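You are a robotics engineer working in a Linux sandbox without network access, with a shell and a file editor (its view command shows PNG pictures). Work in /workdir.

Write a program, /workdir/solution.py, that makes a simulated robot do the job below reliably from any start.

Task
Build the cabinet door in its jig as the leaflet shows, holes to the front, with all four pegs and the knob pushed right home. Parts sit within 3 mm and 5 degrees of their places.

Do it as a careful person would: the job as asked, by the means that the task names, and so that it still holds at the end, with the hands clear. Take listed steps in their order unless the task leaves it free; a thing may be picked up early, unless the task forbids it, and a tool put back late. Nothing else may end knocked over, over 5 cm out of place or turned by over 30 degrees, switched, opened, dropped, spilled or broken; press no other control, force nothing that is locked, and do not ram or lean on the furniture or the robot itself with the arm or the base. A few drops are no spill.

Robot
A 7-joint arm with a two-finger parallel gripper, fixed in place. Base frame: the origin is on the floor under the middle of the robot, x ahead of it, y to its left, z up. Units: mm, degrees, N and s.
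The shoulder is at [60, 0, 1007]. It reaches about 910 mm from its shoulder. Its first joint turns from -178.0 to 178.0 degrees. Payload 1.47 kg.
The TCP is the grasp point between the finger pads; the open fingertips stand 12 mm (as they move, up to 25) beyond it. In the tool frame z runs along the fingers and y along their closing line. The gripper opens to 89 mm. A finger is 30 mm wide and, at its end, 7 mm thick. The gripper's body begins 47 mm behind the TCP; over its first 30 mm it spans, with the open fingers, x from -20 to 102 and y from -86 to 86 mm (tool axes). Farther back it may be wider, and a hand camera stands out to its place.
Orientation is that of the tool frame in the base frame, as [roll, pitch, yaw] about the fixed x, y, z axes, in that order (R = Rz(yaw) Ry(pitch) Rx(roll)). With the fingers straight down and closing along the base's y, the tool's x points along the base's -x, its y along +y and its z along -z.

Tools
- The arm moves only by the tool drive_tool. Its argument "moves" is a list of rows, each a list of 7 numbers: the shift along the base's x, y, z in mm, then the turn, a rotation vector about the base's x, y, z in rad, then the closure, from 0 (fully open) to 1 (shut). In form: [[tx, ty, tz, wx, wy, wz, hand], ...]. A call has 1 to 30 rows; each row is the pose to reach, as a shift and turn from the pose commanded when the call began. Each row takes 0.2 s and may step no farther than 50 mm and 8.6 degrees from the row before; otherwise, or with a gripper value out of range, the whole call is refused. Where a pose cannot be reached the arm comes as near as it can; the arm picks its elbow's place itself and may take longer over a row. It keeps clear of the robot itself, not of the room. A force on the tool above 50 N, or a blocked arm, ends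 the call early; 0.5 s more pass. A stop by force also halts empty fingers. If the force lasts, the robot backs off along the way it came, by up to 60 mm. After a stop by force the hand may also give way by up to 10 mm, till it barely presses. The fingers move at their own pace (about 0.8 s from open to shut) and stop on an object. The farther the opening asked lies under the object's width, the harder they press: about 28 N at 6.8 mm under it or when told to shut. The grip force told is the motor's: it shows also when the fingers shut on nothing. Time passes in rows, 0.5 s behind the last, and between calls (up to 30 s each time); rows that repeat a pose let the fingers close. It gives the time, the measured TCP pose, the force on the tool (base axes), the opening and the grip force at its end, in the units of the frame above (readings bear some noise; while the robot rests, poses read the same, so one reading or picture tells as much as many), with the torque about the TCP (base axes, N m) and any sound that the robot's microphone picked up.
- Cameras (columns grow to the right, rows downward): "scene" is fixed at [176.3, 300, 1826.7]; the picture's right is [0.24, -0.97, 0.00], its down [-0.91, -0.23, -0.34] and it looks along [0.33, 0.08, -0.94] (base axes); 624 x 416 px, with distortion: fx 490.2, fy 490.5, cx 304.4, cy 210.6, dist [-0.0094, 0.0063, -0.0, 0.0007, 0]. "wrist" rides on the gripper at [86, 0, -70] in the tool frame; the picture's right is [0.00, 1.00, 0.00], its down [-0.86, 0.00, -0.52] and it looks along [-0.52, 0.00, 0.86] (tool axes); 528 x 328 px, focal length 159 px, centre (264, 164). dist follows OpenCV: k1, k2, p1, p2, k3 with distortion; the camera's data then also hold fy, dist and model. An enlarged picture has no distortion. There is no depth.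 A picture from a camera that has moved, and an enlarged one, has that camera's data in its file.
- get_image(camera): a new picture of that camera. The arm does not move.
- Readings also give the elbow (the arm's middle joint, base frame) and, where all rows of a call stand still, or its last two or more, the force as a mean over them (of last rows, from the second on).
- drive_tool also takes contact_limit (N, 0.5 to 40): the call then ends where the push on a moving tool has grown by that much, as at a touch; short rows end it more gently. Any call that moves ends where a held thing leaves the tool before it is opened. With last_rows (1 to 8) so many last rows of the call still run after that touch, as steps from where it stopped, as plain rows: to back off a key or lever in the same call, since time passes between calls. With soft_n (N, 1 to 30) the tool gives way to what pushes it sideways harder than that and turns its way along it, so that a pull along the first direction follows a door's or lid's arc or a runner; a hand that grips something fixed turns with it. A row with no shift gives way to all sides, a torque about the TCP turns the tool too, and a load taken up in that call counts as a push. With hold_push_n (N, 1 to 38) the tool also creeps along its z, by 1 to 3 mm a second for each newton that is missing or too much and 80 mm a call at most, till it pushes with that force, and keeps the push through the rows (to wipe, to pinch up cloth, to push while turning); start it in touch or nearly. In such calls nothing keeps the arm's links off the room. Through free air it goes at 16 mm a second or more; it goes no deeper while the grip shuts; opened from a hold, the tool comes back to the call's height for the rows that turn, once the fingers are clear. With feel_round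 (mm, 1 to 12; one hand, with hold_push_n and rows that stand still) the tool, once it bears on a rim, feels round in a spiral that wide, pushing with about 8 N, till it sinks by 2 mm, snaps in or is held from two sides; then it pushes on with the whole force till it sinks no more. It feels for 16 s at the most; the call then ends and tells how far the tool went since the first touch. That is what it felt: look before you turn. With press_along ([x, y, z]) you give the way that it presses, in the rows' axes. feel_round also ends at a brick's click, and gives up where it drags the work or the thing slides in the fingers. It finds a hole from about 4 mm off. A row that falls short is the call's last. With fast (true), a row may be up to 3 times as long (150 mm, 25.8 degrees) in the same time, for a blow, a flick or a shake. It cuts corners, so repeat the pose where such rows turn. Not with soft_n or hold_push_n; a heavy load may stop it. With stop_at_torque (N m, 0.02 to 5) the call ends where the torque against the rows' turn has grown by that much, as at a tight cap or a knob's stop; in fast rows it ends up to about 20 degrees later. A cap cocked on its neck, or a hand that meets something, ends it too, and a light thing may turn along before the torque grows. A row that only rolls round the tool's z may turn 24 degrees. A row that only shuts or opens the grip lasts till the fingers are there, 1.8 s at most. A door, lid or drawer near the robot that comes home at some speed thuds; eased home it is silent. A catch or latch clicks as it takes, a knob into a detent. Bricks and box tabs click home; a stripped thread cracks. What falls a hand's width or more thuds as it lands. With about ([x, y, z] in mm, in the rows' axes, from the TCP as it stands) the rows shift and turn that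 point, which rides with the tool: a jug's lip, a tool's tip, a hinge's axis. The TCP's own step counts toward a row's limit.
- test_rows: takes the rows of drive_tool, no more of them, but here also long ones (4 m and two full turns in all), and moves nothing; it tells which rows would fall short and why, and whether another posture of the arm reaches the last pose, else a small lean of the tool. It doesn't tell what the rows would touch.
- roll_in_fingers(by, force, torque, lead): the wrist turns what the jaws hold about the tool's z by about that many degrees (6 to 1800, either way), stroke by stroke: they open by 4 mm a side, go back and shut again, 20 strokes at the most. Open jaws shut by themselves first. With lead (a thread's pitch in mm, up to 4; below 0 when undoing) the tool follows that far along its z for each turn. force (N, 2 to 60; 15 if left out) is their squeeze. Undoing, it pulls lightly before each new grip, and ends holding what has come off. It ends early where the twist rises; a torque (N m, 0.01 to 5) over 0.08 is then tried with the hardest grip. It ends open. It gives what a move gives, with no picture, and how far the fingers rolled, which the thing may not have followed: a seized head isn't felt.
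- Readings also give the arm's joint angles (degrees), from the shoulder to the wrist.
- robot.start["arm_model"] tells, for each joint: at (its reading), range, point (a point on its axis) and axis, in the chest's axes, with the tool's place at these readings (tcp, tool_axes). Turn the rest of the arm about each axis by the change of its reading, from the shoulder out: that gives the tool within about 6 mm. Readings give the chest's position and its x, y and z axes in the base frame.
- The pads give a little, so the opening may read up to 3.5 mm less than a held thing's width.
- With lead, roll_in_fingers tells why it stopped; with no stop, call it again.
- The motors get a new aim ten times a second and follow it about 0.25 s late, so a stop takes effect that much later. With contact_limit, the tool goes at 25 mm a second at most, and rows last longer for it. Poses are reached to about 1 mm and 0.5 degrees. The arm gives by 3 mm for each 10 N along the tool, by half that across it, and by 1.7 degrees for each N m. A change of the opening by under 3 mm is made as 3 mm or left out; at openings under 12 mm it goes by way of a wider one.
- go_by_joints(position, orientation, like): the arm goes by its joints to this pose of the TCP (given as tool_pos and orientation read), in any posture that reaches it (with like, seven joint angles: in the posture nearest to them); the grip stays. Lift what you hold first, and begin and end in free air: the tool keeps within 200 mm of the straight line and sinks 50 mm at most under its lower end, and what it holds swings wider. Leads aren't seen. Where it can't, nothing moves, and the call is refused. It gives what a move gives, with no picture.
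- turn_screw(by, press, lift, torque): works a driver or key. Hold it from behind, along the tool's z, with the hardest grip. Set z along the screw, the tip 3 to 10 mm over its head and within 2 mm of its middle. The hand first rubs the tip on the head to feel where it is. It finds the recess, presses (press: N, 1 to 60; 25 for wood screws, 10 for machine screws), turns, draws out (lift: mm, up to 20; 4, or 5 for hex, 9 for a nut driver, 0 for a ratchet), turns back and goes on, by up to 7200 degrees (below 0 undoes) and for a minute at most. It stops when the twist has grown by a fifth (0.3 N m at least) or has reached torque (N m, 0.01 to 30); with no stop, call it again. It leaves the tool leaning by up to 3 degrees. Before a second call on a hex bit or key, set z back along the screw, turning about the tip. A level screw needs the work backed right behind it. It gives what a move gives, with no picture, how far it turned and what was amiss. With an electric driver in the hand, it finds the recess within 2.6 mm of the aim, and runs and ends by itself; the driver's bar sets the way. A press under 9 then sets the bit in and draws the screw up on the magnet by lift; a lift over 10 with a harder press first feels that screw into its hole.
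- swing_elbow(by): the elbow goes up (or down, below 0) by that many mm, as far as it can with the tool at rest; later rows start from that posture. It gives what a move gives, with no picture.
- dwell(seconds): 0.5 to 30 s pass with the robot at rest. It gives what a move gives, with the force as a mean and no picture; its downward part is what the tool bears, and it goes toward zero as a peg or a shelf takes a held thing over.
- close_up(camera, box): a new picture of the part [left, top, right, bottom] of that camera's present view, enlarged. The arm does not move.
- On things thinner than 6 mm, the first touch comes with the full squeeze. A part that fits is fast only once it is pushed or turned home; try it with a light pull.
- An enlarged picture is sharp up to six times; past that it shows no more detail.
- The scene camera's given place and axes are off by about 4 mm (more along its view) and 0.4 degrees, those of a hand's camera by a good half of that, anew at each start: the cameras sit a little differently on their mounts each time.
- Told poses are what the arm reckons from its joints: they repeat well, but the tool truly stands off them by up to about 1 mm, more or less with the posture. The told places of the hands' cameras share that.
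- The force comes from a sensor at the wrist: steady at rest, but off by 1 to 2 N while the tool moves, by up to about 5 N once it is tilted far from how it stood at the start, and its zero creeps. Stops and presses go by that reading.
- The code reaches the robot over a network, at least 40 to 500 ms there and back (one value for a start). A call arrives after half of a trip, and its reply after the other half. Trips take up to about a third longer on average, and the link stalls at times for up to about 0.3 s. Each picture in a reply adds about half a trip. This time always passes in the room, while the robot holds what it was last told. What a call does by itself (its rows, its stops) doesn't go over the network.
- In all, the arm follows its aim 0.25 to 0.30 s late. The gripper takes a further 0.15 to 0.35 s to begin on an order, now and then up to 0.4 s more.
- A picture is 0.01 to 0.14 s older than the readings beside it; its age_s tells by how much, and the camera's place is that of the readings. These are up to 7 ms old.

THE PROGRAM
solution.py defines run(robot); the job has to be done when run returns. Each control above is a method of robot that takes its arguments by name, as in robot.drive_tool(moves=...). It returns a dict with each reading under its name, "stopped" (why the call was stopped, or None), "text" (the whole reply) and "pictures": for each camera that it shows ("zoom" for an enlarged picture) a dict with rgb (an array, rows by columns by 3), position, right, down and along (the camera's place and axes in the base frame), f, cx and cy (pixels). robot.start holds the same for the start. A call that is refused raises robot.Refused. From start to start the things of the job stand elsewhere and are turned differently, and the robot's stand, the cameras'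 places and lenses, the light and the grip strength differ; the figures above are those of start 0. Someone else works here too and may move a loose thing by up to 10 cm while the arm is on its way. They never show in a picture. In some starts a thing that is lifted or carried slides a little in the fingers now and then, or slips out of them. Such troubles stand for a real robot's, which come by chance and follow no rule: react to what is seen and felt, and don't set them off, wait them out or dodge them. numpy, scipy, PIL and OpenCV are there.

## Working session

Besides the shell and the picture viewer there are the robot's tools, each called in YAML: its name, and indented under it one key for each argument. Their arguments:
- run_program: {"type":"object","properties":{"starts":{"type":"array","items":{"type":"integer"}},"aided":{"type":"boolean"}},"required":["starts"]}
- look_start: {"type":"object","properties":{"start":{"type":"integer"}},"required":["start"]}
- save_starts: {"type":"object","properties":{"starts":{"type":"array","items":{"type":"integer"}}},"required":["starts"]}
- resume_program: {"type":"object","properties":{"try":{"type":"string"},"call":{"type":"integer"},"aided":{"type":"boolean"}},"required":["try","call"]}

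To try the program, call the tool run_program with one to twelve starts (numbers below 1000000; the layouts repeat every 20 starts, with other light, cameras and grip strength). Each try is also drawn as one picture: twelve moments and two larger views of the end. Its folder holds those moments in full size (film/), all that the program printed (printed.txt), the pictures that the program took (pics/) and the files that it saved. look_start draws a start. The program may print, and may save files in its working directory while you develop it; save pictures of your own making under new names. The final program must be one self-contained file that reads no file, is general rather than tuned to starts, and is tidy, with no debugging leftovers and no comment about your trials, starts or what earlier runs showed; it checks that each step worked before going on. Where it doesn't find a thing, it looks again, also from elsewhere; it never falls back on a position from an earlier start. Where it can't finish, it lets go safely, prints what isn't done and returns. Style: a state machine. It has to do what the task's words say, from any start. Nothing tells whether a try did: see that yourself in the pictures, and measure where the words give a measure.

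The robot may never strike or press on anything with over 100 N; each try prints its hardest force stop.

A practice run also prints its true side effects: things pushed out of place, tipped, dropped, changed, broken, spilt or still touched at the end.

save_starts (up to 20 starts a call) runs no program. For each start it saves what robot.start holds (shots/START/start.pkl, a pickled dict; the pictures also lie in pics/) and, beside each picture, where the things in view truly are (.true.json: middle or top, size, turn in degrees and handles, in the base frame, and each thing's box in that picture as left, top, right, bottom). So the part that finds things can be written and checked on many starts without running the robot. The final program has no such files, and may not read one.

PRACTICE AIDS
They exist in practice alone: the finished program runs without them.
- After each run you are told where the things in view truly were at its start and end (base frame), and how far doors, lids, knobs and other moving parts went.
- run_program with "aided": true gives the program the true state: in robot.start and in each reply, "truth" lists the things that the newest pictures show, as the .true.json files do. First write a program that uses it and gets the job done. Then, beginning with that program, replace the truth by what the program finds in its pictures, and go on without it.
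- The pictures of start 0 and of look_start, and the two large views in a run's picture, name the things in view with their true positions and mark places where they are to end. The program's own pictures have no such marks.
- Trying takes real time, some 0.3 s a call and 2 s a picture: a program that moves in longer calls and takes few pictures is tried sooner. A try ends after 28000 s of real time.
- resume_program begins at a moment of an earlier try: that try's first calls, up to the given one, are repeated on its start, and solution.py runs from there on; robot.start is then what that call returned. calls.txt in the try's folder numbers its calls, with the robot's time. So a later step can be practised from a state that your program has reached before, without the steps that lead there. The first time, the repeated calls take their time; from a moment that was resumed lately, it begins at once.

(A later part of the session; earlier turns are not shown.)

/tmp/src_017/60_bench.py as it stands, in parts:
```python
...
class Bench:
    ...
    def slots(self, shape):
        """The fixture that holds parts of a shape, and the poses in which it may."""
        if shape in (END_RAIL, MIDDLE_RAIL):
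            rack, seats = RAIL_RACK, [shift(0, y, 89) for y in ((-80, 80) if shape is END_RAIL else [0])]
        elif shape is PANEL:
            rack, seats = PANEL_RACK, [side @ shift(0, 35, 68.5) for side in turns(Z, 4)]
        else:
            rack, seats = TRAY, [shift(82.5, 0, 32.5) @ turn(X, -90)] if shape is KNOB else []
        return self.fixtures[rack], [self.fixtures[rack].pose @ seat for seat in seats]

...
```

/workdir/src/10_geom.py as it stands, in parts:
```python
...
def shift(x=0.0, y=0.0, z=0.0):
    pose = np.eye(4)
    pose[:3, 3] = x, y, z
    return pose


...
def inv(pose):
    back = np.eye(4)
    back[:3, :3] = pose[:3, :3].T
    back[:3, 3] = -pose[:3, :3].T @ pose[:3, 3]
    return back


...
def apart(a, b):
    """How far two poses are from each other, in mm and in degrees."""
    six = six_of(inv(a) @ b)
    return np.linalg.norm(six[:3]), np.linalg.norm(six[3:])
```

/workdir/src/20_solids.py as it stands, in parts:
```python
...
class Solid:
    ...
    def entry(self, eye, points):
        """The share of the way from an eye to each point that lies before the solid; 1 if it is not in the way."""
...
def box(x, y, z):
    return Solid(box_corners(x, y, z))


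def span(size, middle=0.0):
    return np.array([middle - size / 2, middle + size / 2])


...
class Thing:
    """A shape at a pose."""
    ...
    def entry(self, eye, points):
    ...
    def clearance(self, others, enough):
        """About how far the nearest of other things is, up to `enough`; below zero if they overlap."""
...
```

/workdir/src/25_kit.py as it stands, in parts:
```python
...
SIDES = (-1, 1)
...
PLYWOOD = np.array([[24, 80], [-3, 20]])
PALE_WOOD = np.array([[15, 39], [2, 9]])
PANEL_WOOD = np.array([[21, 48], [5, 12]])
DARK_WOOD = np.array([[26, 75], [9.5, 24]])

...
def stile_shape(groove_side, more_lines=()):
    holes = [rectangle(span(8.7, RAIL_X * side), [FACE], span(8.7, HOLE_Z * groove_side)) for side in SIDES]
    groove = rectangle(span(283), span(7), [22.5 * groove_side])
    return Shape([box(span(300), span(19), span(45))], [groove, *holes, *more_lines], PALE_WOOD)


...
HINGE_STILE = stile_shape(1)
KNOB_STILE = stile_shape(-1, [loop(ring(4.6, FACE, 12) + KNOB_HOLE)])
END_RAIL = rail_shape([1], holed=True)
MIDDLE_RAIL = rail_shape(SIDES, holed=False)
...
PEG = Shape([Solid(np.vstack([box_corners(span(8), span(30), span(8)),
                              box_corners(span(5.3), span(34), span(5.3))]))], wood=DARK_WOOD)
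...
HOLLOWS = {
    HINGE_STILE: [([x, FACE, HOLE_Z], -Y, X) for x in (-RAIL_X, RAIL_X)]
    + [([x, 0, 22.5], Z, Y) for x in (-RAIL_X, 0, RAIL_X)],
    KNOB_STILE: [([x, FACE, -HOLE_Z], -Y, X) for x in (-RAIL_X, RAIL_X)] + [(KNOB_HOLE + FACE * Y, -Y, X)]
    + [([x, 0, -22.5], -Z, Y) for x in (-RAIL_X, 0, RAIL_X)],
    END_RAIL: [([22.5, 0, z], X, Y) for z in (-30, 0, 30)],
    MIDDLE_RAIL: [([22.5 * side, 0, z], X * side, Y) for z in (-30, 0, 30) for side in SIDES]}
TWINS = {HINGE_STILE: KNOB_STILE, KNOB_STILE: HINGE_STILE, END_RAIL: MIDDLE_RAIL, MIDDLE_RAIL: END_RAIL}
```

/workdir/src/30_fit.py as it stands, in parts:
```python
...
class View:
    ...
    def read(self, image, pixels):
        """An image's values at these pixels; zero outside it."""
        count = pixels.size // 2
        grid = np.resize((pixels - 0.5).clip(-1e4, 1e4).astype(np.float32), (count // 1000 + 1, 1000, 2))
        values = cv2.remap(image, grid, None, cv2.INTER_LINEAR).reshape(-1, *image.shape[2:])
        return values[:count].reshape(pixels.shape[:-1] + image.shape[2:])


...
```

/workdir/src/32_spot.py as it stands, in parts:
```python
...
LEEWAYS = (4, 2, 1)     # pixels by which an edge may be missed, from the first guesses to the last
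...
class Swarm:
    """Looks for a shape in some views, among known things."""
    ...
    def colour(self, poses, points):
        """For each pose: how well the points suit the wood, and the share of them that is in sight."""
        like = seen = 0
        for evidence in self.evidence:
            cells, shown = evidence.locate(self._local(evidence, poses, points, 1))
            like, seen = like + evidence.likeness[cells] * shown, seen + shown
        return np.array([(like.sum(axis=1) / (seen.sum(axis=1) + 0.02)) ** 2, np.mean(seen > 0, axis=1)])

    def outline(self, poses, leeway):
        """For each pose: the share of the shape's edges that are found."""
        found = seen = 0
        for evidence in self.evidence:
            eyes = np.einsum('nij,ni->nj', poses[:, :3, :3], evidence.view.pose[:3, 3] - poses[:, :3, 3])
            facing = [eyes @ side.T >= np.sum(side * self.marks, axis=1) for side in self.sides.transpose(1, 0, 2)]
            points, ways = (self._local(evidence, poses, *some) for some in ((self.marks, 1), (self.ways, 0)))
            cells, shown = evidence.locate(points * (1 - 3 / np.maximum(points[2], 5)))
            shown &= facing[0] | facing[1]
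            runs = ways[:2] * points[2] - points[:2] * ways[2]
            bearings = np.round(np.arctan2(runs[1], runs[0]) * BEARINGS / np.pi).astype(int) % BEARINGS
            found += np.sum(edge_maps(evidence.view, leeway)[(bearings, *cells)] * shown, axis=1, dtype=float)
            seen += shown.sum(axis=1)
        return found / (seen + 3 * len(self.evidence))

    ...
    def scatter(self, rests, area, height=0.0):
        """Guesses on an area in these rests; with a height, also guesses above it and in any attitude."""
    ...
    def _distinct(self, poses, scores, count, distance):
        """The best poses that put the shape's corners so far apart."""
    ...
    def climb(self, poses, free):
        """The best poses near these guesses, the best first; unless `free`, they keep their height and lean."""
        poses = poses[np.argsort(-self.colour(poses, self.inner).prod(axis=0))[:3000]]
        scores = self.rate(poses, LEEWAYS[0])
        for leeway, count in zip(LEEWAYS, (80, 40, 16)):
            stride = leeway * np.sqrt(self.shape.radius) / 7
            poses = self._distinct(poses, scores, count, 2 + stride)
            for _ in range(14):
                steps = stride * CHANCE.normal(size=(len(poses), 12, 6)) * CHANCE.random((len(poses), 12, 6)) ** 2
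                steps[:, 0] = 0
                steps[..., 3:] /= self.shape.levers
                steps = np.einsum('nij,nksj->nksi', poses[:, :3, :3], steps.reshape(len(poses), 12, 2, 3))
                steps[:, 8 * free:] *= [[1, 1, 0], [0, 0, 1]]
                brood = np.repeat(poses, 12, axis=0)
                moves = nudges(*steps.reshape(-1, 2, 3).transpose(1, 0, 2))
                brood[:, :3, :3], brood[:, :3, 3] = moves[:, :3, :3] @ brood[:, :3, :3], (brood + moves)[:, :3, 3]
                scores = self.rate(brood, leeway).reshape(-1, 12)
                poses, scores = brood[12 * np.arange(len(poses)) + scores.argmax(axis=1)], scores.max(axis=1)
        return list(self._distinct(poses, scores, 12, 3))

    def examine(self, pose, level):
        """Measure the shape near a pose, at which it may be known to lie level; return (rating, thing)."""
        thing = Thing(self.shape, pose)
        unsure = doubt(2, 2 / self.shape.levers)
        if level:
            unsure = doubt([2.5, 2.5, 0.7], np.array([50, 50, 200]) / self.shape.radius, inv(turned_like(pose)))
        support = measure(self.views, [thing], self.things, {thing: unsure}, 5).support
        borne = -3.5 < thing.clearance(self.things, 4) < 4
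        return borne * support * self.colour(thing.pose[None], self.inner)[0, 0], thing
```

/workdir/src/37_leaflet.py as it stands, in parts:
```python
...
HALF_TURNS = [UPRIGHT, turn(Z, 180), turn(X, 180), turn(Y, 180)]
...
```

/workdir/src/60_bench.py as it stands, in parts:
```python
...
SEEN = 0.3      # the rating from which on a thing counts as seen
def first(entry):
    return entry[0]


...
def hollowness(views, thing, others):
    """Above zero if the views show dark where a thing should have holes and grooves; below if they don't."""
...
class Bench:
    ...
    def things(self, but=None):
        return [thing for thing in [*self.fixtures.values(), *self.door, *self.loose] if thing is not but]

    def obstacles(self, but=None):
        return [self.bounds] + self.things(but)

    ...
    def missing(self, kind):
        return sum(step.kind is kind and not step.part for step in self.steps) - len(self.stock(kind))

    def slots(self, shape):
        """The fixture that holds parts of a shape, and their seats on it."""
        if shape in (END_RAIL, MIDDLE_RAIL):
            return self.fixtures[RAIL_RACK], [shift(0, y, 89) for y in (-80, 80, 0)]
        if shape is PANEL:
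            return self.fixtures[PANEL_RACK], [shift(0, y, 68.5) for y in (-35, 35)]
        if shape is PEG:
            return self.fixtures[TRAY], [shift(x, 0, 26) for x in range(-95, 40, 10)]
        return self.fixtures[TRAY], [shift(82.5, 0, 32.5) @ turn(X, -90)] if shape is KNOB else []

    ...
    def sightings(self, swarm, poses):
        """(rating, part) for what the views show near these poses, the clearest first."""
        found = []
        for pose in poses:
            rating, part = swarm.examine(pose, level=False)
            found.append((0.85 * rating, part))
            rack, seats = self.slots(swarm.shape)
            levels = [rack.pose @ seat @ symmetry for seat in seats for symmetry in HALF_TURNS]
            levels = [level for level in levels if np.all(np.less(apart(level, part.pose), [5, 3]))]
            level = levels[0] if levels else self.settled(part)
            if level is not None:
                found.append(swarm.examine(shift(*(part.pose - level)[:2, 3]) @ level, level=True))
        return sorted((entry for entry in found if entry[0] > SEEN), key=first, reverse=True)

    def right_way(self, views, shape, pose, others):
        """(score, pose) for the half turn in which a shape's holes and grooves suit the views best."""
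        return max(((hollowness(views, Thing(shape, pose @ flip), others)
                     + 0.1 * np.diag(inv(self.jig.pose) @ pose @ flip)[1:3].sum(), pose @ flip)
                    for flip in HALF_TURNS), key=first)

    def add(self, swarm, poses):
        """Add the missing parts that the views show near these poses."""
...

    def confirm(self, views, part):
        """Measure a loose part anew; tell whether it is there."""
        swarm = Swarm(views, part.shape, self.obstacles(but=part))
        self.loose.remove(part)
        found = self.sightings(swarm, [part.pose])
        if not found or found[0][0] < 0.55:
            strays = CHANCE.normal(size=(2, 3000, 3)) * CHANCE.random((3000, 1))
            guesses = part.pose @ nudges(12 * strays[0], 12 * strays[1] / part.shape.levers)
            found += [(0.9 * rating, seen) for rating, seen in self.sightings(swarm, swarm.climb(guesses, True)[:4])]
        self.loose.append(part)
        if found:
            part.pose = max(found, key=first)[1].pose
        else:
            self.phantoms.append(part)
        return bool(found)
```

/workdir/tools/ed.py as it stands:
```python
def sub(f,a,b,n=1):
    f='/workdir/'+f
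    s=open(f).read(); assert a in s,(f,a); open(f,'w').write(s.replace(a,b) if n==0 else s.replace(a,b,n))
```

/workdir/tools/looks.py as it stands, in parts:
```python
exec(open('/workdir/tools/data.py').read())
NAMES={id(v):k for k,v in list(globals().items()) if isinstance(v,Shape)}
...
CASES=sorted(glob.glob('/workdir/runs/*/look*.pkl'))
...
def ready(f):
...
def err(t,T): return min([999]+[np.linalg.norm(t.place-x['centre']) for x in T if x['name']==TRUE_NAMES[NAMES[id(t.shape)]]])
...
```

View /tmp/a.png

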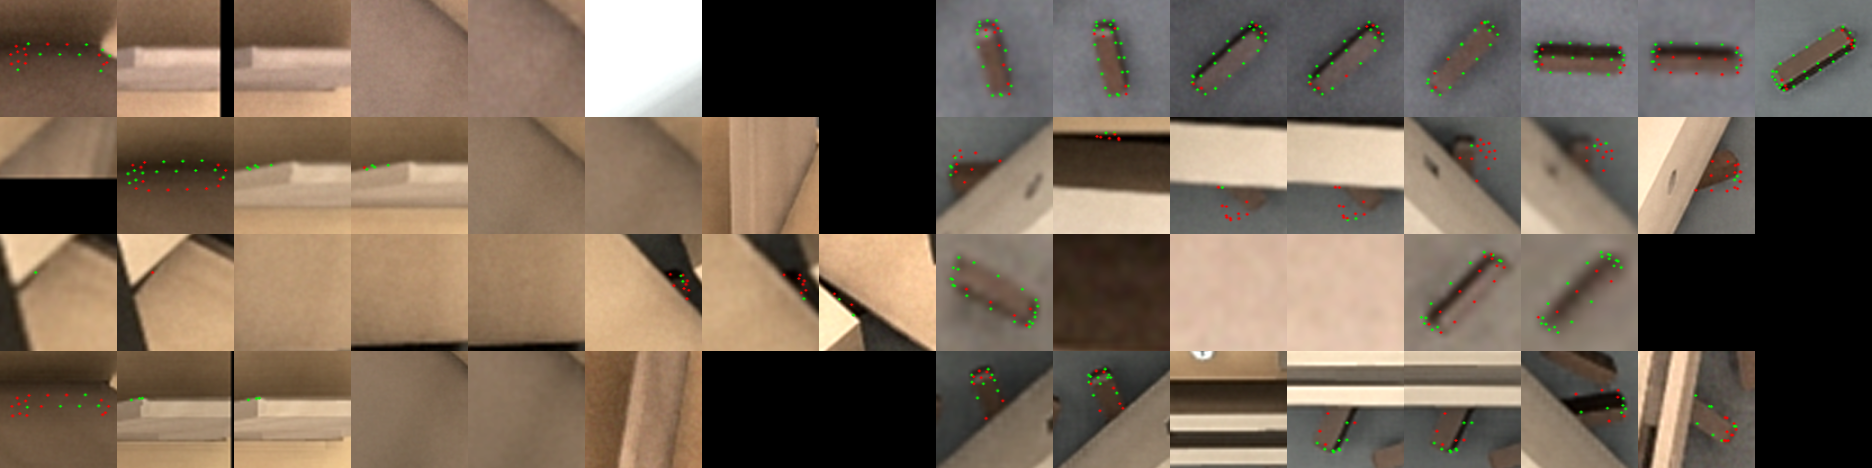

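View /tmp/b.png

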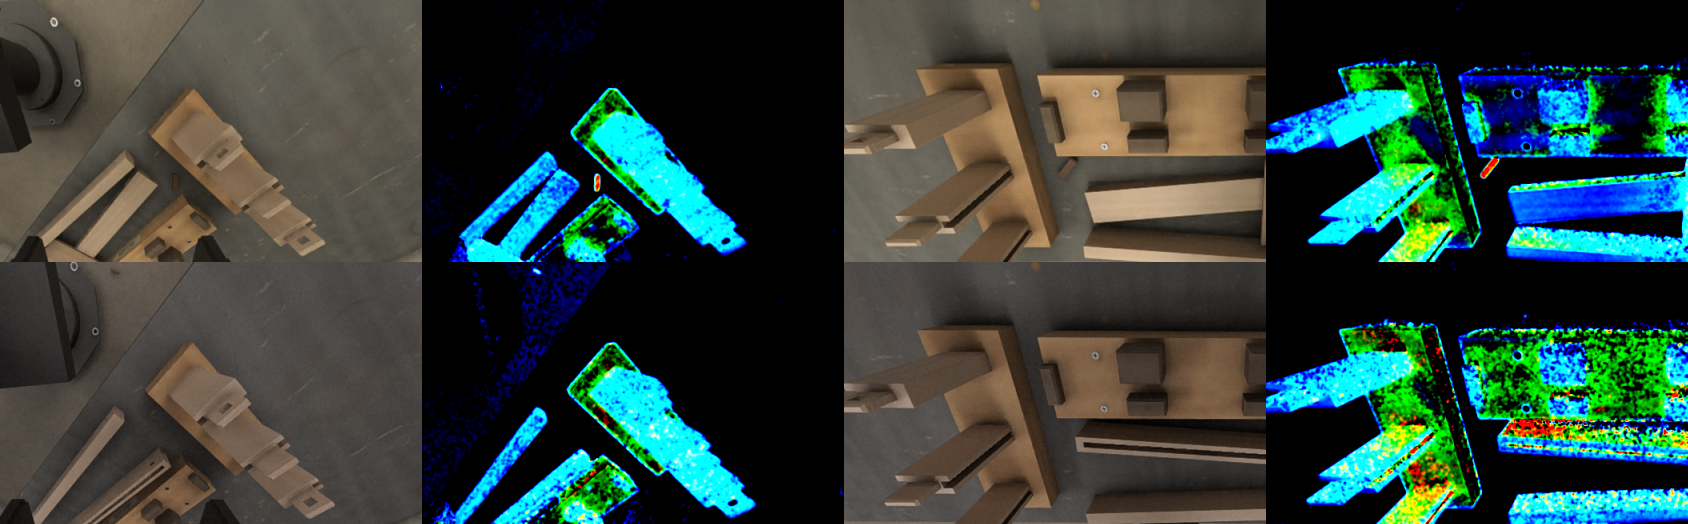

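```bash
cd /workdir && cat > /tmp/p.py <<'EOF'
import sys; sys.path.insert(0,'/workdir/tools')
from ed import sub
f='src/32_spot.py'
sub(f,'''        return np.array([(like.sum(axis=1) / (seen.sum(axis=1) + 0.02)) ** 2, np.mean(seen > 0, axis=1)])''','''        unseen = 0.02 * len(points) * (len(self.views) - 0.9)
        return np.array([(like.sum(axis=1) / (seen.sum(axis=1) + unseen)) ** 2, np.mean(seen > 0, axis=1)])''')
sub(f,'''        borne = -3.5 < thing.clearance(self.things, 4) < 4
''','''        overlap = thing.clearance(self.things, 0)
        borne = overlap > -3 and Thing(self.shape, shift(z=-8) @ thing.pose).clearance(self.things, 0) < overlap - 0.5
''')
sub(f,'''        return list(self._distinct(poses, scores, 12, 3))''','''        return list(self._distinct(poses, scores, 10, 5))''')
sub(f,'''zip(LEEWAYS, (80, 40, 16))''','''zip(LEEWAYS, (80, 36, 16))''')
sub(f,'''count, 2 + stride)''','''count, 3 + 1.5 * stride)''')
f='src/25_kit.py'
sub(f,'''[groove, *holes, *more_lines], PALE_WOOD)''','''[groove, *holes, *more_lines], PALE_WOOD,
                 [box(span(283), span(7), span(40, 12 * groove_side))])''')
sub(f,'''DARK_WOOD = np.array([[26, 75], [9.5, 24]])''','''DARK_WOOD = np.array([[21, 75], [9, 24]])''')
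sub(f,'''PALE_WOOD = np.array([[15, 39], [2, 9]])''','''PALE_WOOD = np.array([[14, 40], [2, 9.5]])''')
sub(f,''',
    MIDDLE_RAIL: [([22.5 * side, 0, z], X * side, Y) for z in (-30, 0, 30) for side in SIDES]}
TWINS = {HINGE_STILE: KNOB_STILE, KNOB_STILE: HINGE_STILE, END_RAIL: MIDDLE_RAIL, MIDDLE_RAIL: END_RAIL}
''','''}
''')
f='src/60_bench.py'
sub(f,'for y in (-80, 80, 0)]','for y in ((-80, 80) if shape is END_RAIL else [0])]')
s=open('/workdir/'+f).read()
a=s.index('    def right_way'); b=s.index('    def confirm')
s=s[:a]+'''    def add(self, swarm, poses, least):
        """Add the missing parts that the views show near these poses."""
        found = []
        for rating, part in self.sightings(swarm, poses):
            disproved = sum(phantom.shape is part.shape and apart(phantom.pose, part.pose)[0] < 8
                            for phantom in self.phantoms)
            found.append((rating * 0.8 ** disproved, part))
        for rating, part in sorted(found, key=first, reverse=True):
            if rating > least and self.missing(self.kinds[part.shape]) and part.clearance(self.loose, 0) > -3:
                self.loose.append(part)

    def right_way(self, views, part, shape, known):
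        """(score, pose) for the half turn in which a shape's holes and grooves best suit the views of a part."""
        poses = [part.pose @ flip for flip in HALF_TURNS]
        scores = [hollowness(views, Thing(shape, pose), self.things(but=part))
                  + 0.2 * np.diag(inv(self.jig.pose) @ pose)[1:3].sum() for pose in poses]
        scores[0] += part in known and shape is part.shape
        return max(zip(scores, poses), key=first)

    def take_stock(self, views):
        """Find all loose parts anew: where they were, in their slots, or anywhere on the bench."""
        for part in self.loose[:]:
            rating, seen = Swarm(views, part.shape, self.obstacles(but=part)).examine(part.pose, level=True)
            if rating < 1.3 * SEEN or np.abs(seen.corners - part.corners).max() > 3 or part in self.phantoms:
                self.loose.remove(part)
        known, kinds = self.loose[:], sorted(self.kinds.values(), key=lambda kind: -kind.shape.radius)
        for anywhere, least in ((False, 0.8 * SEEN), (True, 1.4 * SEEN), (True, SEEN)):
            for kind in kinds:
                rack, seats = self.slots(kind.shape)
                if self.missing(kind) and (anywhere or seats and kind.shape is not PEG):
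                    swarm = Swarm(views, kind.shape, self.obstacles())
                    self.add(swarm, swarm.climb(swarm.scatter(kind.rests, self.top, 40), free=True) if anywhere
                             else [rack.pose @ seat for seat in seats], least)
        pair = [part for part in self.loose if part.shape in (HINGE_STILE, KNOB_STILE)]
        shapes = max(itertools.permutations([part.shape for part in pair]), key=lambda shapes: sum(
            self.right_way(views, part, shape, known)[0] for part, shape in zip(pair, shapes)))
        for part, shape in zip(pair, shapes):
            part.shape = shape
        for part in self.loose:
            if part.shape in HOLLOWS:
                part.pose = self.right_way(views, part, part.shape, known)[1]

'''+s[b:]
s=s.replace('''        return sorted((entry for entry in found if entry[0] > SEEN), key=first, reverse=True)''','''        return found''').replace('''near these poses, the clearest first."""
        found = []
        for pose in poses:''','''near these poses, lying level or not."""
        found = []
        for pose in poses:''')
s=s.replace('''        if not found or found[0][0] < 0.55:''','''        if max(found, key=first)[0] < 0.55:''').replace('''        if found:
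            part.pose = max(found, key=first)[1].pose
        else:
            self.phantoms.append(part)
        return bool(found)''','''        rating, seen = max(found, key=first)
        if rating > SEEN:
            part.pose = seen.pose
        else:
            self.phantoms.append(part)
        return rating > SEEN''')
open('/workdir/'+f,'w').write(s)
EOF
python3 /tmp/p.py; cat > tools/test_find.py <<'EOF'
exec(open('/workdir/tools/looks.py').read())
for f in [c for c in CASES if any(a in c for a in sys.argv[2:])]:
    b,V,T=ready(f); J=b.jig.pose; t1=time.time()
    if sys.argv[1]=='fresh': b.loose=[]
    old=b.loose[:]; b.take_stock(V)
    miss=[x['name'] for x in T if x['name']!='leaflet' and x['centre'][2]>700 and min(np.linalg.norm(t.place-x['centre']) for t in b.things())>5]
    def hol(t): return str([round(hollowness(V,Thing(t.shape,t.pose@f),b.things(but=t))) for f in HALF_TURNS]).replace(' ','') if t.shape in HOLLOWS else ''
    print(f[23:-4],'%.0fs'%(time.time()-t1),'|'.join('%s %.0f%s c%.0f%s%s'%(NAMES[id(t.shape)][:5],100*t.r,'' if t.level else '/',100*t.c,'' if err(t,T)<4 else ' ERR%.0f'%err(t,T),hol(t)) for t in b.loose if t not in old),'MISSED' if miss else '',*miss,flush=True)
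EOF
export OMP_NUM_THREADS=1 OPENBLAS_NUM_THREADS=1; python3 -m cProfile -s tottime tools/test_find.py fresh 10/look1 | head -30 | cut -c1-250
```

```text
10/look1 23s END_R 41 c69[7,0,7,0]|END_R 41 c88[0,-9,0,-9]|MIDDL 49 c77|PANEL 46 c83|PANEL 46 c83|KNOB_ 67 c93[0,-3,-22,-18]|KNOB 47 c93|PEG 53 c90|PEG 52 c88|PEG 52 c88|PEG 43 c92 
         5392964 function calls (5373669 primitive calls) in 24.261 seconds

   Ordered by: internal time

   ncalls  tottime  percall  cumtime  percall filename:lineno(function)
   221517    5.723    0.000    5.723    0.000 {method 'reduce' of 'numpy.ufunc' objects}
    35559    2.535    0.000    5.103    0.000 20_solids.py:24(entry)
       33    1.931    0.059    2.733    0.083 32_spot.py:26(edge_maps)
      129    1.697    0.013    5.649    0.044 32_spot.py:82(outline)
     5599    1.340    0.000    1.486    0.000 32_spot.py:97(_local)
     4180    1.080    0.000    1.772    0.000 32_spot.py:52(locate)
    23015    0.711    0.000    8.560    0.000 20_solids.py:124(entry)
     2494    0.698    0.000    1.873    0.001 30_fit.py:149(_match)
      251    0.639    0.003    3.059    0.012 32_spot.py:73(colour)
    24640    0.572    0.000    1.295    0.000 numeric.py:1556(cross)
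    64600    0.406    0.000    0.414    0.000 10_geom.py:53(apply)
    25111    0.390    0.000    0.404    0.000 _methods.py:98(_clip)
    12540    0.390    0.000    0.692    0.000 32_spot.py:55(<genexpr>)
    58098    0.364    0.000    1.290    0.000 _linalg.py:2623(norm)
      517    0.263    0.001    0.263    0.001 {GaussianBlur}
   149720    0.254    0.000    0.396    0.000 numeric.py:1420(normalize_axis_tuple)
    70182    0.225    0.000    0.225    0.000 {method 'astype' of 'numpy.ndarray' objects}
       77    0.221    0.003    0.890    0.012 30_fit.py:47(likeness)
     1253    0.208    0.000    0.854    0.001 30_fit.py:97(_find_peaks)
    41258    0.208    0.000    0.320    0.000 10_geom.py:42(inv)
    27824    0.174    0.000    0.663    0.000 10_geom.py:63(unit)
    74046    0.174    0.000    0.638    0.000 numeric.py:1482(moveaxis)
     2794    0.153    0.000    0.153    0.000 {method 'argmax' of 'numpy.ndarray' objects}
     2358    0.148    0.000    3.607    0.002 30_fit.py:59(shows)
```

```bash
cd /workdir && ls -la . src dev tools && wc -l src/*
```

```text
.:
total 136
drwxr-xr-x 10 agent agent  4096 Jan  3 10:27 .
drwxr-xr-x 22 root  root   4096 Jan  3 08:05 ..
drwxr-xr-x  2 agent agent  4096 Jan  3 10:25 dev
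-rwxr-xr-x  1 agent agent   271 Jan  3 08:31 mk.sh
drwxr-xr-x  2 agent agent  4096 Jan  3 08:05 pics
drwxr-xr-x 49 agent agent  4096 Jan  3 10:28 runs
drwxr-xr-x 22 agent agent  4096 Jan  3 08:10 shots
-rw-r--r--  1 agent agent 89734 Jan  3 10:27 solution.py
drwxr-xr-x  2 agent agent  4096 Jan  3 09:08 src
drwxr-xr-x  3 agent agent  4096 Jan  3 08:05 start0
drwxr-xr-x  2 agent agent  4096 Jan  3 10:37 tools
drwxr-xr-x  2 agent agent  4096 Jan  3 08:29 v

dev:
total 52
drwxr-xr-x  2 agent agent 4096 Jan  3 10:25 .
drwxr-xr-x 10 agent agent 4096 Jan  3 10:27 ..
-rw-r--r--  1 agent agent  577 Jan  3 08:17 draw.py
-rw-r--r--  1 agent agent 1782 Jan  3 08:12 e1.py
-rw-r--r--  1 agent agent 3239 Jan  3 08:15 e2.py
-rw-r--r--  1 agent agent 2535 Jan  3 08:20 e3.py
-rw-r--r--  1 agent agent 2193 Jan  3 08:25 e4.py
-rw-r--r--  1 agent agent 2016 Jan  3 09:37 e5.py
-rw-r--r--  1 agent agent 2533 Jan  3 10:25 e6.py
-rw-r--r--  1 agent agent 1992 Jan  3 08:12 explore_lib.py
-rw-r--r--  1 agent agent 1582 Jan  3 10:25 fault.py
-rw-r--r--  1 agent agent 5347 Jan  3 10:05 trace.py

src:
total 116
drwxr-xr-x  2 agent agent  4096 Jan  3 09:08 .
drwxr-xr-x 10 agent agent  4096 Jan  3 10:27 ..
-rw-r--r--  1 agent agent  1787 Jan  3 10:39 10_geom.py
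-rw-r--r--  1 agent agent  6736 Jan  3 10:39 20_solids.py
-rw-r--r--  1 agent agent  4145 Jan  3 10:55 25_kit.py
-rw-r--r--  1 agent agent 10450 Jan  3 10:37 30_fit.py
-rw-r--r--  1 agent agent  9344 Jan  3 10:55 32_spot.py
-rw-r--r--  1 agent agent  1627 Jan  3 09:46 35_hand.py
-rw-r--r--  1 agent agent  6181 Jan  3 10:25 37_leaflet.py
-rw-r--r--  1 agent agent  3878 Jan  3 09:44 40_kin.py
-rw-r--r--  1 agent agent 10434 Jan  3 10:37 50_arm.py
-rw-r--r--  1 agent agent  9259 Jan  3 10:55 60_bench.py
-rw-r--r--  1 agent agent  8134 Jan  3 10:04 65_plan.py
-rw-r--r--  1 agent agent 15784 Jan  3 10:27 70_build.py

tools:
total 52
drwxr-xr-x  2 agent agent 4096 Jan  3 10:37 .
drwxr-xr-x 10 agent agent 4096 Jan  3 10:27 ..
-rw-r--r--  1 agent agent 1202 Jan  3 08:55 data.py
-rw-r--r--  1 agent agent  147 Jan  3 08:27 ed.py
-rw-r--r--  1 agent agent 4088 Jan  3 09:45 fake.py
-rw-r--r--  1 agent agent  304 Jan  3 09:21 fakeall.sh
-rwxr-xr-x  1 agent agent  287 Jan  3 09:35 lg.sh
-rw-r--r--  1 agent agent 2831 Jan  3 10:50 looks.py
-rw-r--r--  1 agent agent  624 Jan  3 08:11 mont.py
-rw-r--r--  1 agent agent 3117 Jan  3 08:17 shapefit.py
-rw-r--r--  1 agent agent  804 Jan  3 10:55 test_find.py
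-rw-r--r--  1 agent agent 1218 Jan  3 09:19 test_survey.py
-rw-r--r--  1 agent agent  569 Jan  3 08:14 tri.py
   76 src/10_geom.py
  150 src/20_solids.py
   80 src/25_kit.py
  203 src/30_fit.py
  161 src/32_spot.py
   38 src/35_hand.py
  127 src/37_leaflet.py
   70 src/40_kin.py
  206 src/50_arm.py
  172 src/60_bench.py
  177 src/65_plan.py
  329 src/70_build.py
 1789 total
```

```bash
cd /workdir && cat src/10_geom.py src/20_solids.py src/25_kit.py
```

```text
import contextlib
import copy
import functools
import itertools
from dataclasses import dataclass

import cv2
import numpy as np
from scipy import linalg, ndimage
from scipy.spatial import ConvexHull
from scipy.spatial.transform import Rotation


# ---------------------------------------------------------------------------
# Poses: 4 x 4 matrices, in mm; angles in degrees
# ---------------------------------------------------------------------------

X, Y, Z = np.eye(3)


def shift(x=0.0, y=0.0, z=0.0):
    pose = np.eye(4)
    pose[:3, 3] = x, y, z
    return pose


def turn(axis, degrees):
    return nudge([0, 0, 0, *(np.asarray(axis) * degrees)])


def nudge(six):
    """The pose of a shift (first three) and a rotation vector (last three)."""
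    pose = shift(*six[:3])
    pose[:3, :3] = cv2.Rodrigues(np.radians(np.array(six[3:], float)))[0]
    return pose


def six_of(pose):
    return np.r_[pose[:3, 3], Rotation.from_matrix(pose[:3, :3]).as_rotvec(degrees=True)]


def inv(pose):
    back = np.eye(4)
    back[:3, :3] = pose[:3, :3].T
    back[:3, 3] = -pose[:3, :3].T @ pose[:3, 3]
    return back


def turned_like(pose):
    return shift(*-pose[:3, 3]) @ pose


def apply(pose, points):
    return np.asarray(points) @ pose[:3, :3].T + pose[:3, 3]


def frame(x, y, z, origin):
    pose = shift(*origin)
    pose[:3, :3] = Rotation.from_matrix(np.column_stack([x, y, z])).as_matrix()
    return pose


def unit(vector):
    return vector / np.maximum(np.linalg.norm(vector, axis=-1, keepdims=True), 1e-9)


def heading(vector):
    return np.degrees(np.arctan2(vector[1], vector[0]))


def apart(a, b):
    """How far two poses are from each other, in mm and in degrees."""
    six = six_of(inv(a) @ b)
    return np.linalg.norm(six[:3]), np.linalg.norm(six[3:])


# ---------------------------------------------------------------------------
# Shapes: convex solids, and the edges that a camera sees of them
# ---------------------------------------------------------------------------

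class Solid:
    """The convex hull of some corners."""

    def __init__(self, corners):
        hull = ConvexHull(corners)
        self.planes = np.unique(hull.equations.round(5), axis=0)
        edges, sides = [], []
        for face, others in enumerate(hull.neighbors):
            for k, other in enumerate(others):
                normals = hull.equations[[face, other], :3]
                if face < other and normals[0] @ normals[1] < 0.9999:
                    edges.append(hull.points[np.delete(hull.simplices[face], k)])
                    sides.append(normals)
        self.edges, self.sides = np.array(edges), np.array(sides)

    def distance(self, points):
        """About how far points lie outside; below zero inside."""
        return (points @ self.planes[:, :3].T + self.planes[:, 3]).max(axis=-1)

    def entry(self, eye, points):
        """The share of the way from an eye to each point that lies before the solid; 1 if it is not in the way."""
        at_eye = self.planes[:, :3] @ eye + self.planes[:, 3] + 0.08
        at_end = points @ self.planes[:, :3].T + self.planes[:, 3] + 0.08
        crossing = at_eye / (at_eye - at_end + 1e-12)
        enter = np.where(at_eye > 0, np.where(at_end > 0, 2.0, crossing), 0.0).max(axis=1)
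        leave = np.where((at_eye <= 0) & (at_end > 0), crossing, 1.0).min(axis=1)
        return np.where((enter > 0) & (enter < leave), enter, 1.0)


def box_corners(x, y, z):
    return np.array(list(itertools.product(x, y, z)), float)


def box(x, y, z):
    return Solid(box_corners(x, y, z))


def span(size, middle=0.0):
    return np.array([middle - size / 2, middle + size / 2])


def bevelled(x, y, z, inset, rise):
    """A box that is bevelled round its face at z[1]."""
    narrower = np.array([inset, -inset])
    brim = z[1] - np.sign(z[1] - z[0]) * rise
    return Solid(np.vstack([box_corners(x, y, [z[0], brim]),
                            box_corners(x + narrower, y + narrower, [z[1]])]))


def loop(points):
    return np.stack([points, np.roll(points, -1, axis=0)], axis=1)


def rectangle(x, y, z):
    return loop(box_corners(x, y, z)[[0, 1, 3, 2]])


def ring(radius, y, count=24):
    angles = np.arange(count) * 2 * np.pi / count
    return np.column_stack([radius * np.cos(angles), np.full(count, y), radius * np.sin(angles)])


def spread_along(edges, counts):
    """So many points on each edge, and the edge's direction at each."""
    edge = np.repeat(np.arange(len(edges)), counts)
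    share = (np.arange(len(edge)) - (np.cumsum(counts) - counts)[edge] + 0.5) / counts[edge]
    runs = edges[edge, 1] - edges[edge, 0]
    return edges[edge, 0] + share[:, None] * runs, unit(runs)


class Shape:
    """Solids, lines on their faces such as the rims of holes, and pockets in which other things may sit."""

    def __init__(self, solids, lines=(), wood=None, pockets=()):
        self.solids, self.lines, self.wood, self.pockets = solids, lines, wood, pockets
        self.edges = np.concatenate([solid.edges for solid in solids] + list(lines))
        self.sides = np.concatenate([solid.sides for solid in solids] + [0 * line for line in lines])
        self.crease = np.sum(self.sides[:, 0] * self.sides[:, 1], axis=1) < 0.94
        self.lengths = np.linalg.norm(self.edges[:, 1] - self.edges[:, 0], axis=1)
        self.corners = np.unique(self.edges.reshape(-1, 3), axis=0)
        self.low, self.high = self.corners.min(axis=0), self.corners.max(axis=0)
        self.radius = np.linalg.norm(self.corners, axis=1).max()
        self.levers = np.radians(np.linalg.norm((self.high - self.low) * (1 - np.eye(3)), axis=1) / 2)  # mm a degree
        counts = (self.lengths / max(4, self.radius / 50)).astype(int)
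        self.skin = np.vstack([self.corners, spread_along(self.edges, counts)[0],
                               *(solid.edges.mean(axis=(0, 1)) for solid in solids if not pockets)])

    def marks(self, spacing, eye):
        """Points on the edges that face an eye, and the edges' directions there."""
        facing = np.einsum('esk,ek->es', self.sides, eye - self.edges[:, 0]) >= 0
        shown = np.where(self.crease, facing.any(axis=1), facing[:, 0] != facing[:, 1])
        counts = np.maximum(1, np.round((self.lengths[shown] / spacing) ** 0.8))
        return spread_along(self.edges[shown], counts.astype(int))

    def distance(self, points, enough):
        """About how far the nearest of some points lies outside, up to `enough`."""
        near = points[np.all((points > self.low - enough) & (points < self.high + enough), axis=1)]
        if not len(near):
            return enough
        distances = np.min([solid.distance(near) for solid in self.solids], axis=0)
        for pocket in self.pockets:
            distances = np.maximum(distances, -pocket.distance(near).clip(0))
        return min(enough, distances.min())


class Thing:
    """A shape at a pose."""

    def __init__(self, shape, pose):
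        self.shape, self.pose = shape, pose

    @property
    def place(self):
        return self.pose[:3, 3]

    @property
    def corners(self):
        return apply(self.pose, self.shape.corners)

    def entry(self, eye, points):
        back = inv(self.pose)
        eye, points = apply(back, eye), apply(back, points)
        near = np.linalg.norm(np.cross(unit(points - eye), eye), axis=1) < self.shape.radius + 5
        shares = np.ones(len(points))
        if near.any():
            shares[near] = np.min([solid.entry(eye, points[near]) for solid in self.shape.solids], axis=0)
        return shares

    def clearance(self, others, enough):
        """About how far the nearest of other things is, up to `enough`; below zero if they overlap."""
        for other in others:
            distance = np.linalg.norm(other.place - self.place)
            if enough > -3 and distance < self.shape.radius + other.shape.radius + enough:
                relative = inv(self.pose) @ other.pose
                enough = self.shape.distance(apply(relative, other.shape.skin), enough)
                enough = other.shape.distance(apply(inv(relative), self.shape.skin), enough)
        return enough


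def joined(things, pose):
    """Several things as one, with its origin at a pose."""
    members = [(inv(pose) @ thing.pose, thing.shape) for thing in things]
    solids = [Solid(apply(at, solid.edges.reshape(-1, 3))) for at, shape in members for solid in shape.solids]
    return Thing(Shape(solids, [apply(at, line) for at, shape in members for line in shape.lines]), pose)


# ---------------------------------------------------------------------------
# The kit. Each part has the axes of the finished door: x to the right,
# y from the front to the back, z up. Fixtures have their origin on the bench.
# ---------------------------------------------------------------------------

BENCH_TOP = 740.0
RAIL_X = 127.5          # end rails and peg holes, from the middle of a stile
PANEL_X = RAIL_X / 2
HOLE_Z = 7.5            # peg holes, from the middle of a stile toward its groove
KNOB_HOLE = np.array([70.0, 0.0, 4.5])
FACE = -9.5             # the door's front
DOOR_GIVE = 0.09        # how far the door leans back under a push, for each mm over the lower pegs
SIDES = (-1, 1)

# Kinds of wood: the ranges of their warmth and redness over those of the grey bench.
PLYWOOD = np.array([[24, 80], [-3, 20]])
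PALE_WOOD = np.array([[14, 40], [2, 9.5]])
PANEL_WOOD = np.array([[21, 48], [5, 12]])
DARK_WOOD = np.array([[21, 75], [9, 24]])


def jig_shape():
    solids = [box(span(330), [-40, 45], [0, 40])]
    for side in SIDES:
        solids += [bevelled(span(40, 60 * side), span(18, -19), [40, 64], 2, 3),
                   bevelled(span(40, 60 * side), span(30, 25), [40, 80], 2, 3),
                   bevelled(span(14, 158 * side), span(40), [40, 56], 2, 3)]
    return Shape(solids, wood=PLYWOOD)


def stile_shape(groove_side, more_lines=()):
    holes = [rectangle(span(8.7, RAIL_X * side), [FACE], span(8.7, HOLE_Z * groove_side)) for side in SIDES]
    groove = rectangle(span(283), span(7), [22.5 * groove_side])
    return Shape([box(span(300), span(19), span(45))], [groove, *holes, *more_lines], PALE_WOOD,
                 [box(span(283), span(7), span(40, 12 * groove_side))])


def rail_shape(groove_sides, holed):
    tenons = [bevelled(span(27), span(6), [55 * end, 83 * end], 1.5, 3) for end in SIDES]
    lines = []
    for side in groove_sides:
        lines.append(rectangle([22.5 * side], span(7), span(110))[::2])
        lines += [rectangle([22.5 * side, 14.5 * side], span(7), [55 * end])[1:] for end in SIDES]
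    if holed:
        lines += [rectangle(span(9.3), [3 * side], span(9.3, 70 * end)) for side in SIDES for end in SIDES]
    return Shape([box(span(45), span(19), span(110)), *tenons], lines, PALE_WOOD)


def turned(*profile):
    return Solid(np.vstack([ring(radius, y) for radius, y in profile]))


JIG = jig_shape()
RAIL_RACK = Shape([box(span(80), span(220), [0, 34])], [], PLYWOOD,
                  [box(span(29), span(8, y), [5, 40]) for y in (-80, 0, 80)])
PANEL_RACK = Shape([box(span(120), span(120), [0, 26])], [], PLYWOOD,
                   [box(span(99), span(8, y), [5, 40]) for y in (-35, 35)])
TRAY = Shape([box(span(210), span(40), [0, 8]), box([-105, 45], span(16), [8, 22]), box([60, 105], span(40), [8, 24])],
             [loop(ring(5, 24, 12)[:, [0, 2, 1]] + 82.5 * X)], PLYWOOD, [box(span(10, 82.5), span(10), [10, 30])])
HINGE_STILE = stile_shape(1)
KNOB_STILE = stile_shape(-1, [loop(ring(4.6, FACE, 12) + KNOB_HOLE)])
END_RAIL = rail_shape([1], holed=True)
MIDDLE_RAIL = rail_shape(SIDES, holed=False)
PANEL = Shape([Solid(np.vstack([box_corners(span(96.4), span(6), span(119)),
                                box_corners(span(93.4), span(3), span(125))]))], wood=PANEL_WOOD)
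PEG = Shape([Solid(np.vstack([box_corners(span(8), span(30), span(8)),
                              box_corners(span(5.3), span(34), span(5.3))]))], wood=DARK_WOOD)
KNOB = Shape([turned((8.2, -20.5), (14, -16.5), (14, -7.5), (7.3, -3.5)), turned((7.3, -3.5), (7.3, 4.5)),
              turned((7.3, 4.5), (9, 8.5)), turned((4.25, 8.5), (4.25, 19.3), (3.2, 20.5))],
             wood=DARK_WOOD)

# The holes and grooves that tell a part's sides apart: (middle, outward direction, direction across).
HOLLOWS = {
    HINGE_STILE: [([x, FACE, HOLE_Z], -Y, X) for x in (-RAIL_X, RAIL_X)]
    + [([x, 0, 22.5], Z, Y) for x in (-RAIL_X, 0, RAIL_X)],
    KNOB_STILE: [([x, FACE, -HOLE_Z], -Y, X) for x in (-RAIL_X, RAIL_X)] + [(KNOB_HOLE + FACE * Y, -Y, X)]
    + [([x, 0, -22.5], -Z, Y) for x in (-RAIL_X, 0, RAIL_X)],
    END_RAIL: [([22.5, 0, z], X, Y) for z in (-30, 0, 30)]}
```

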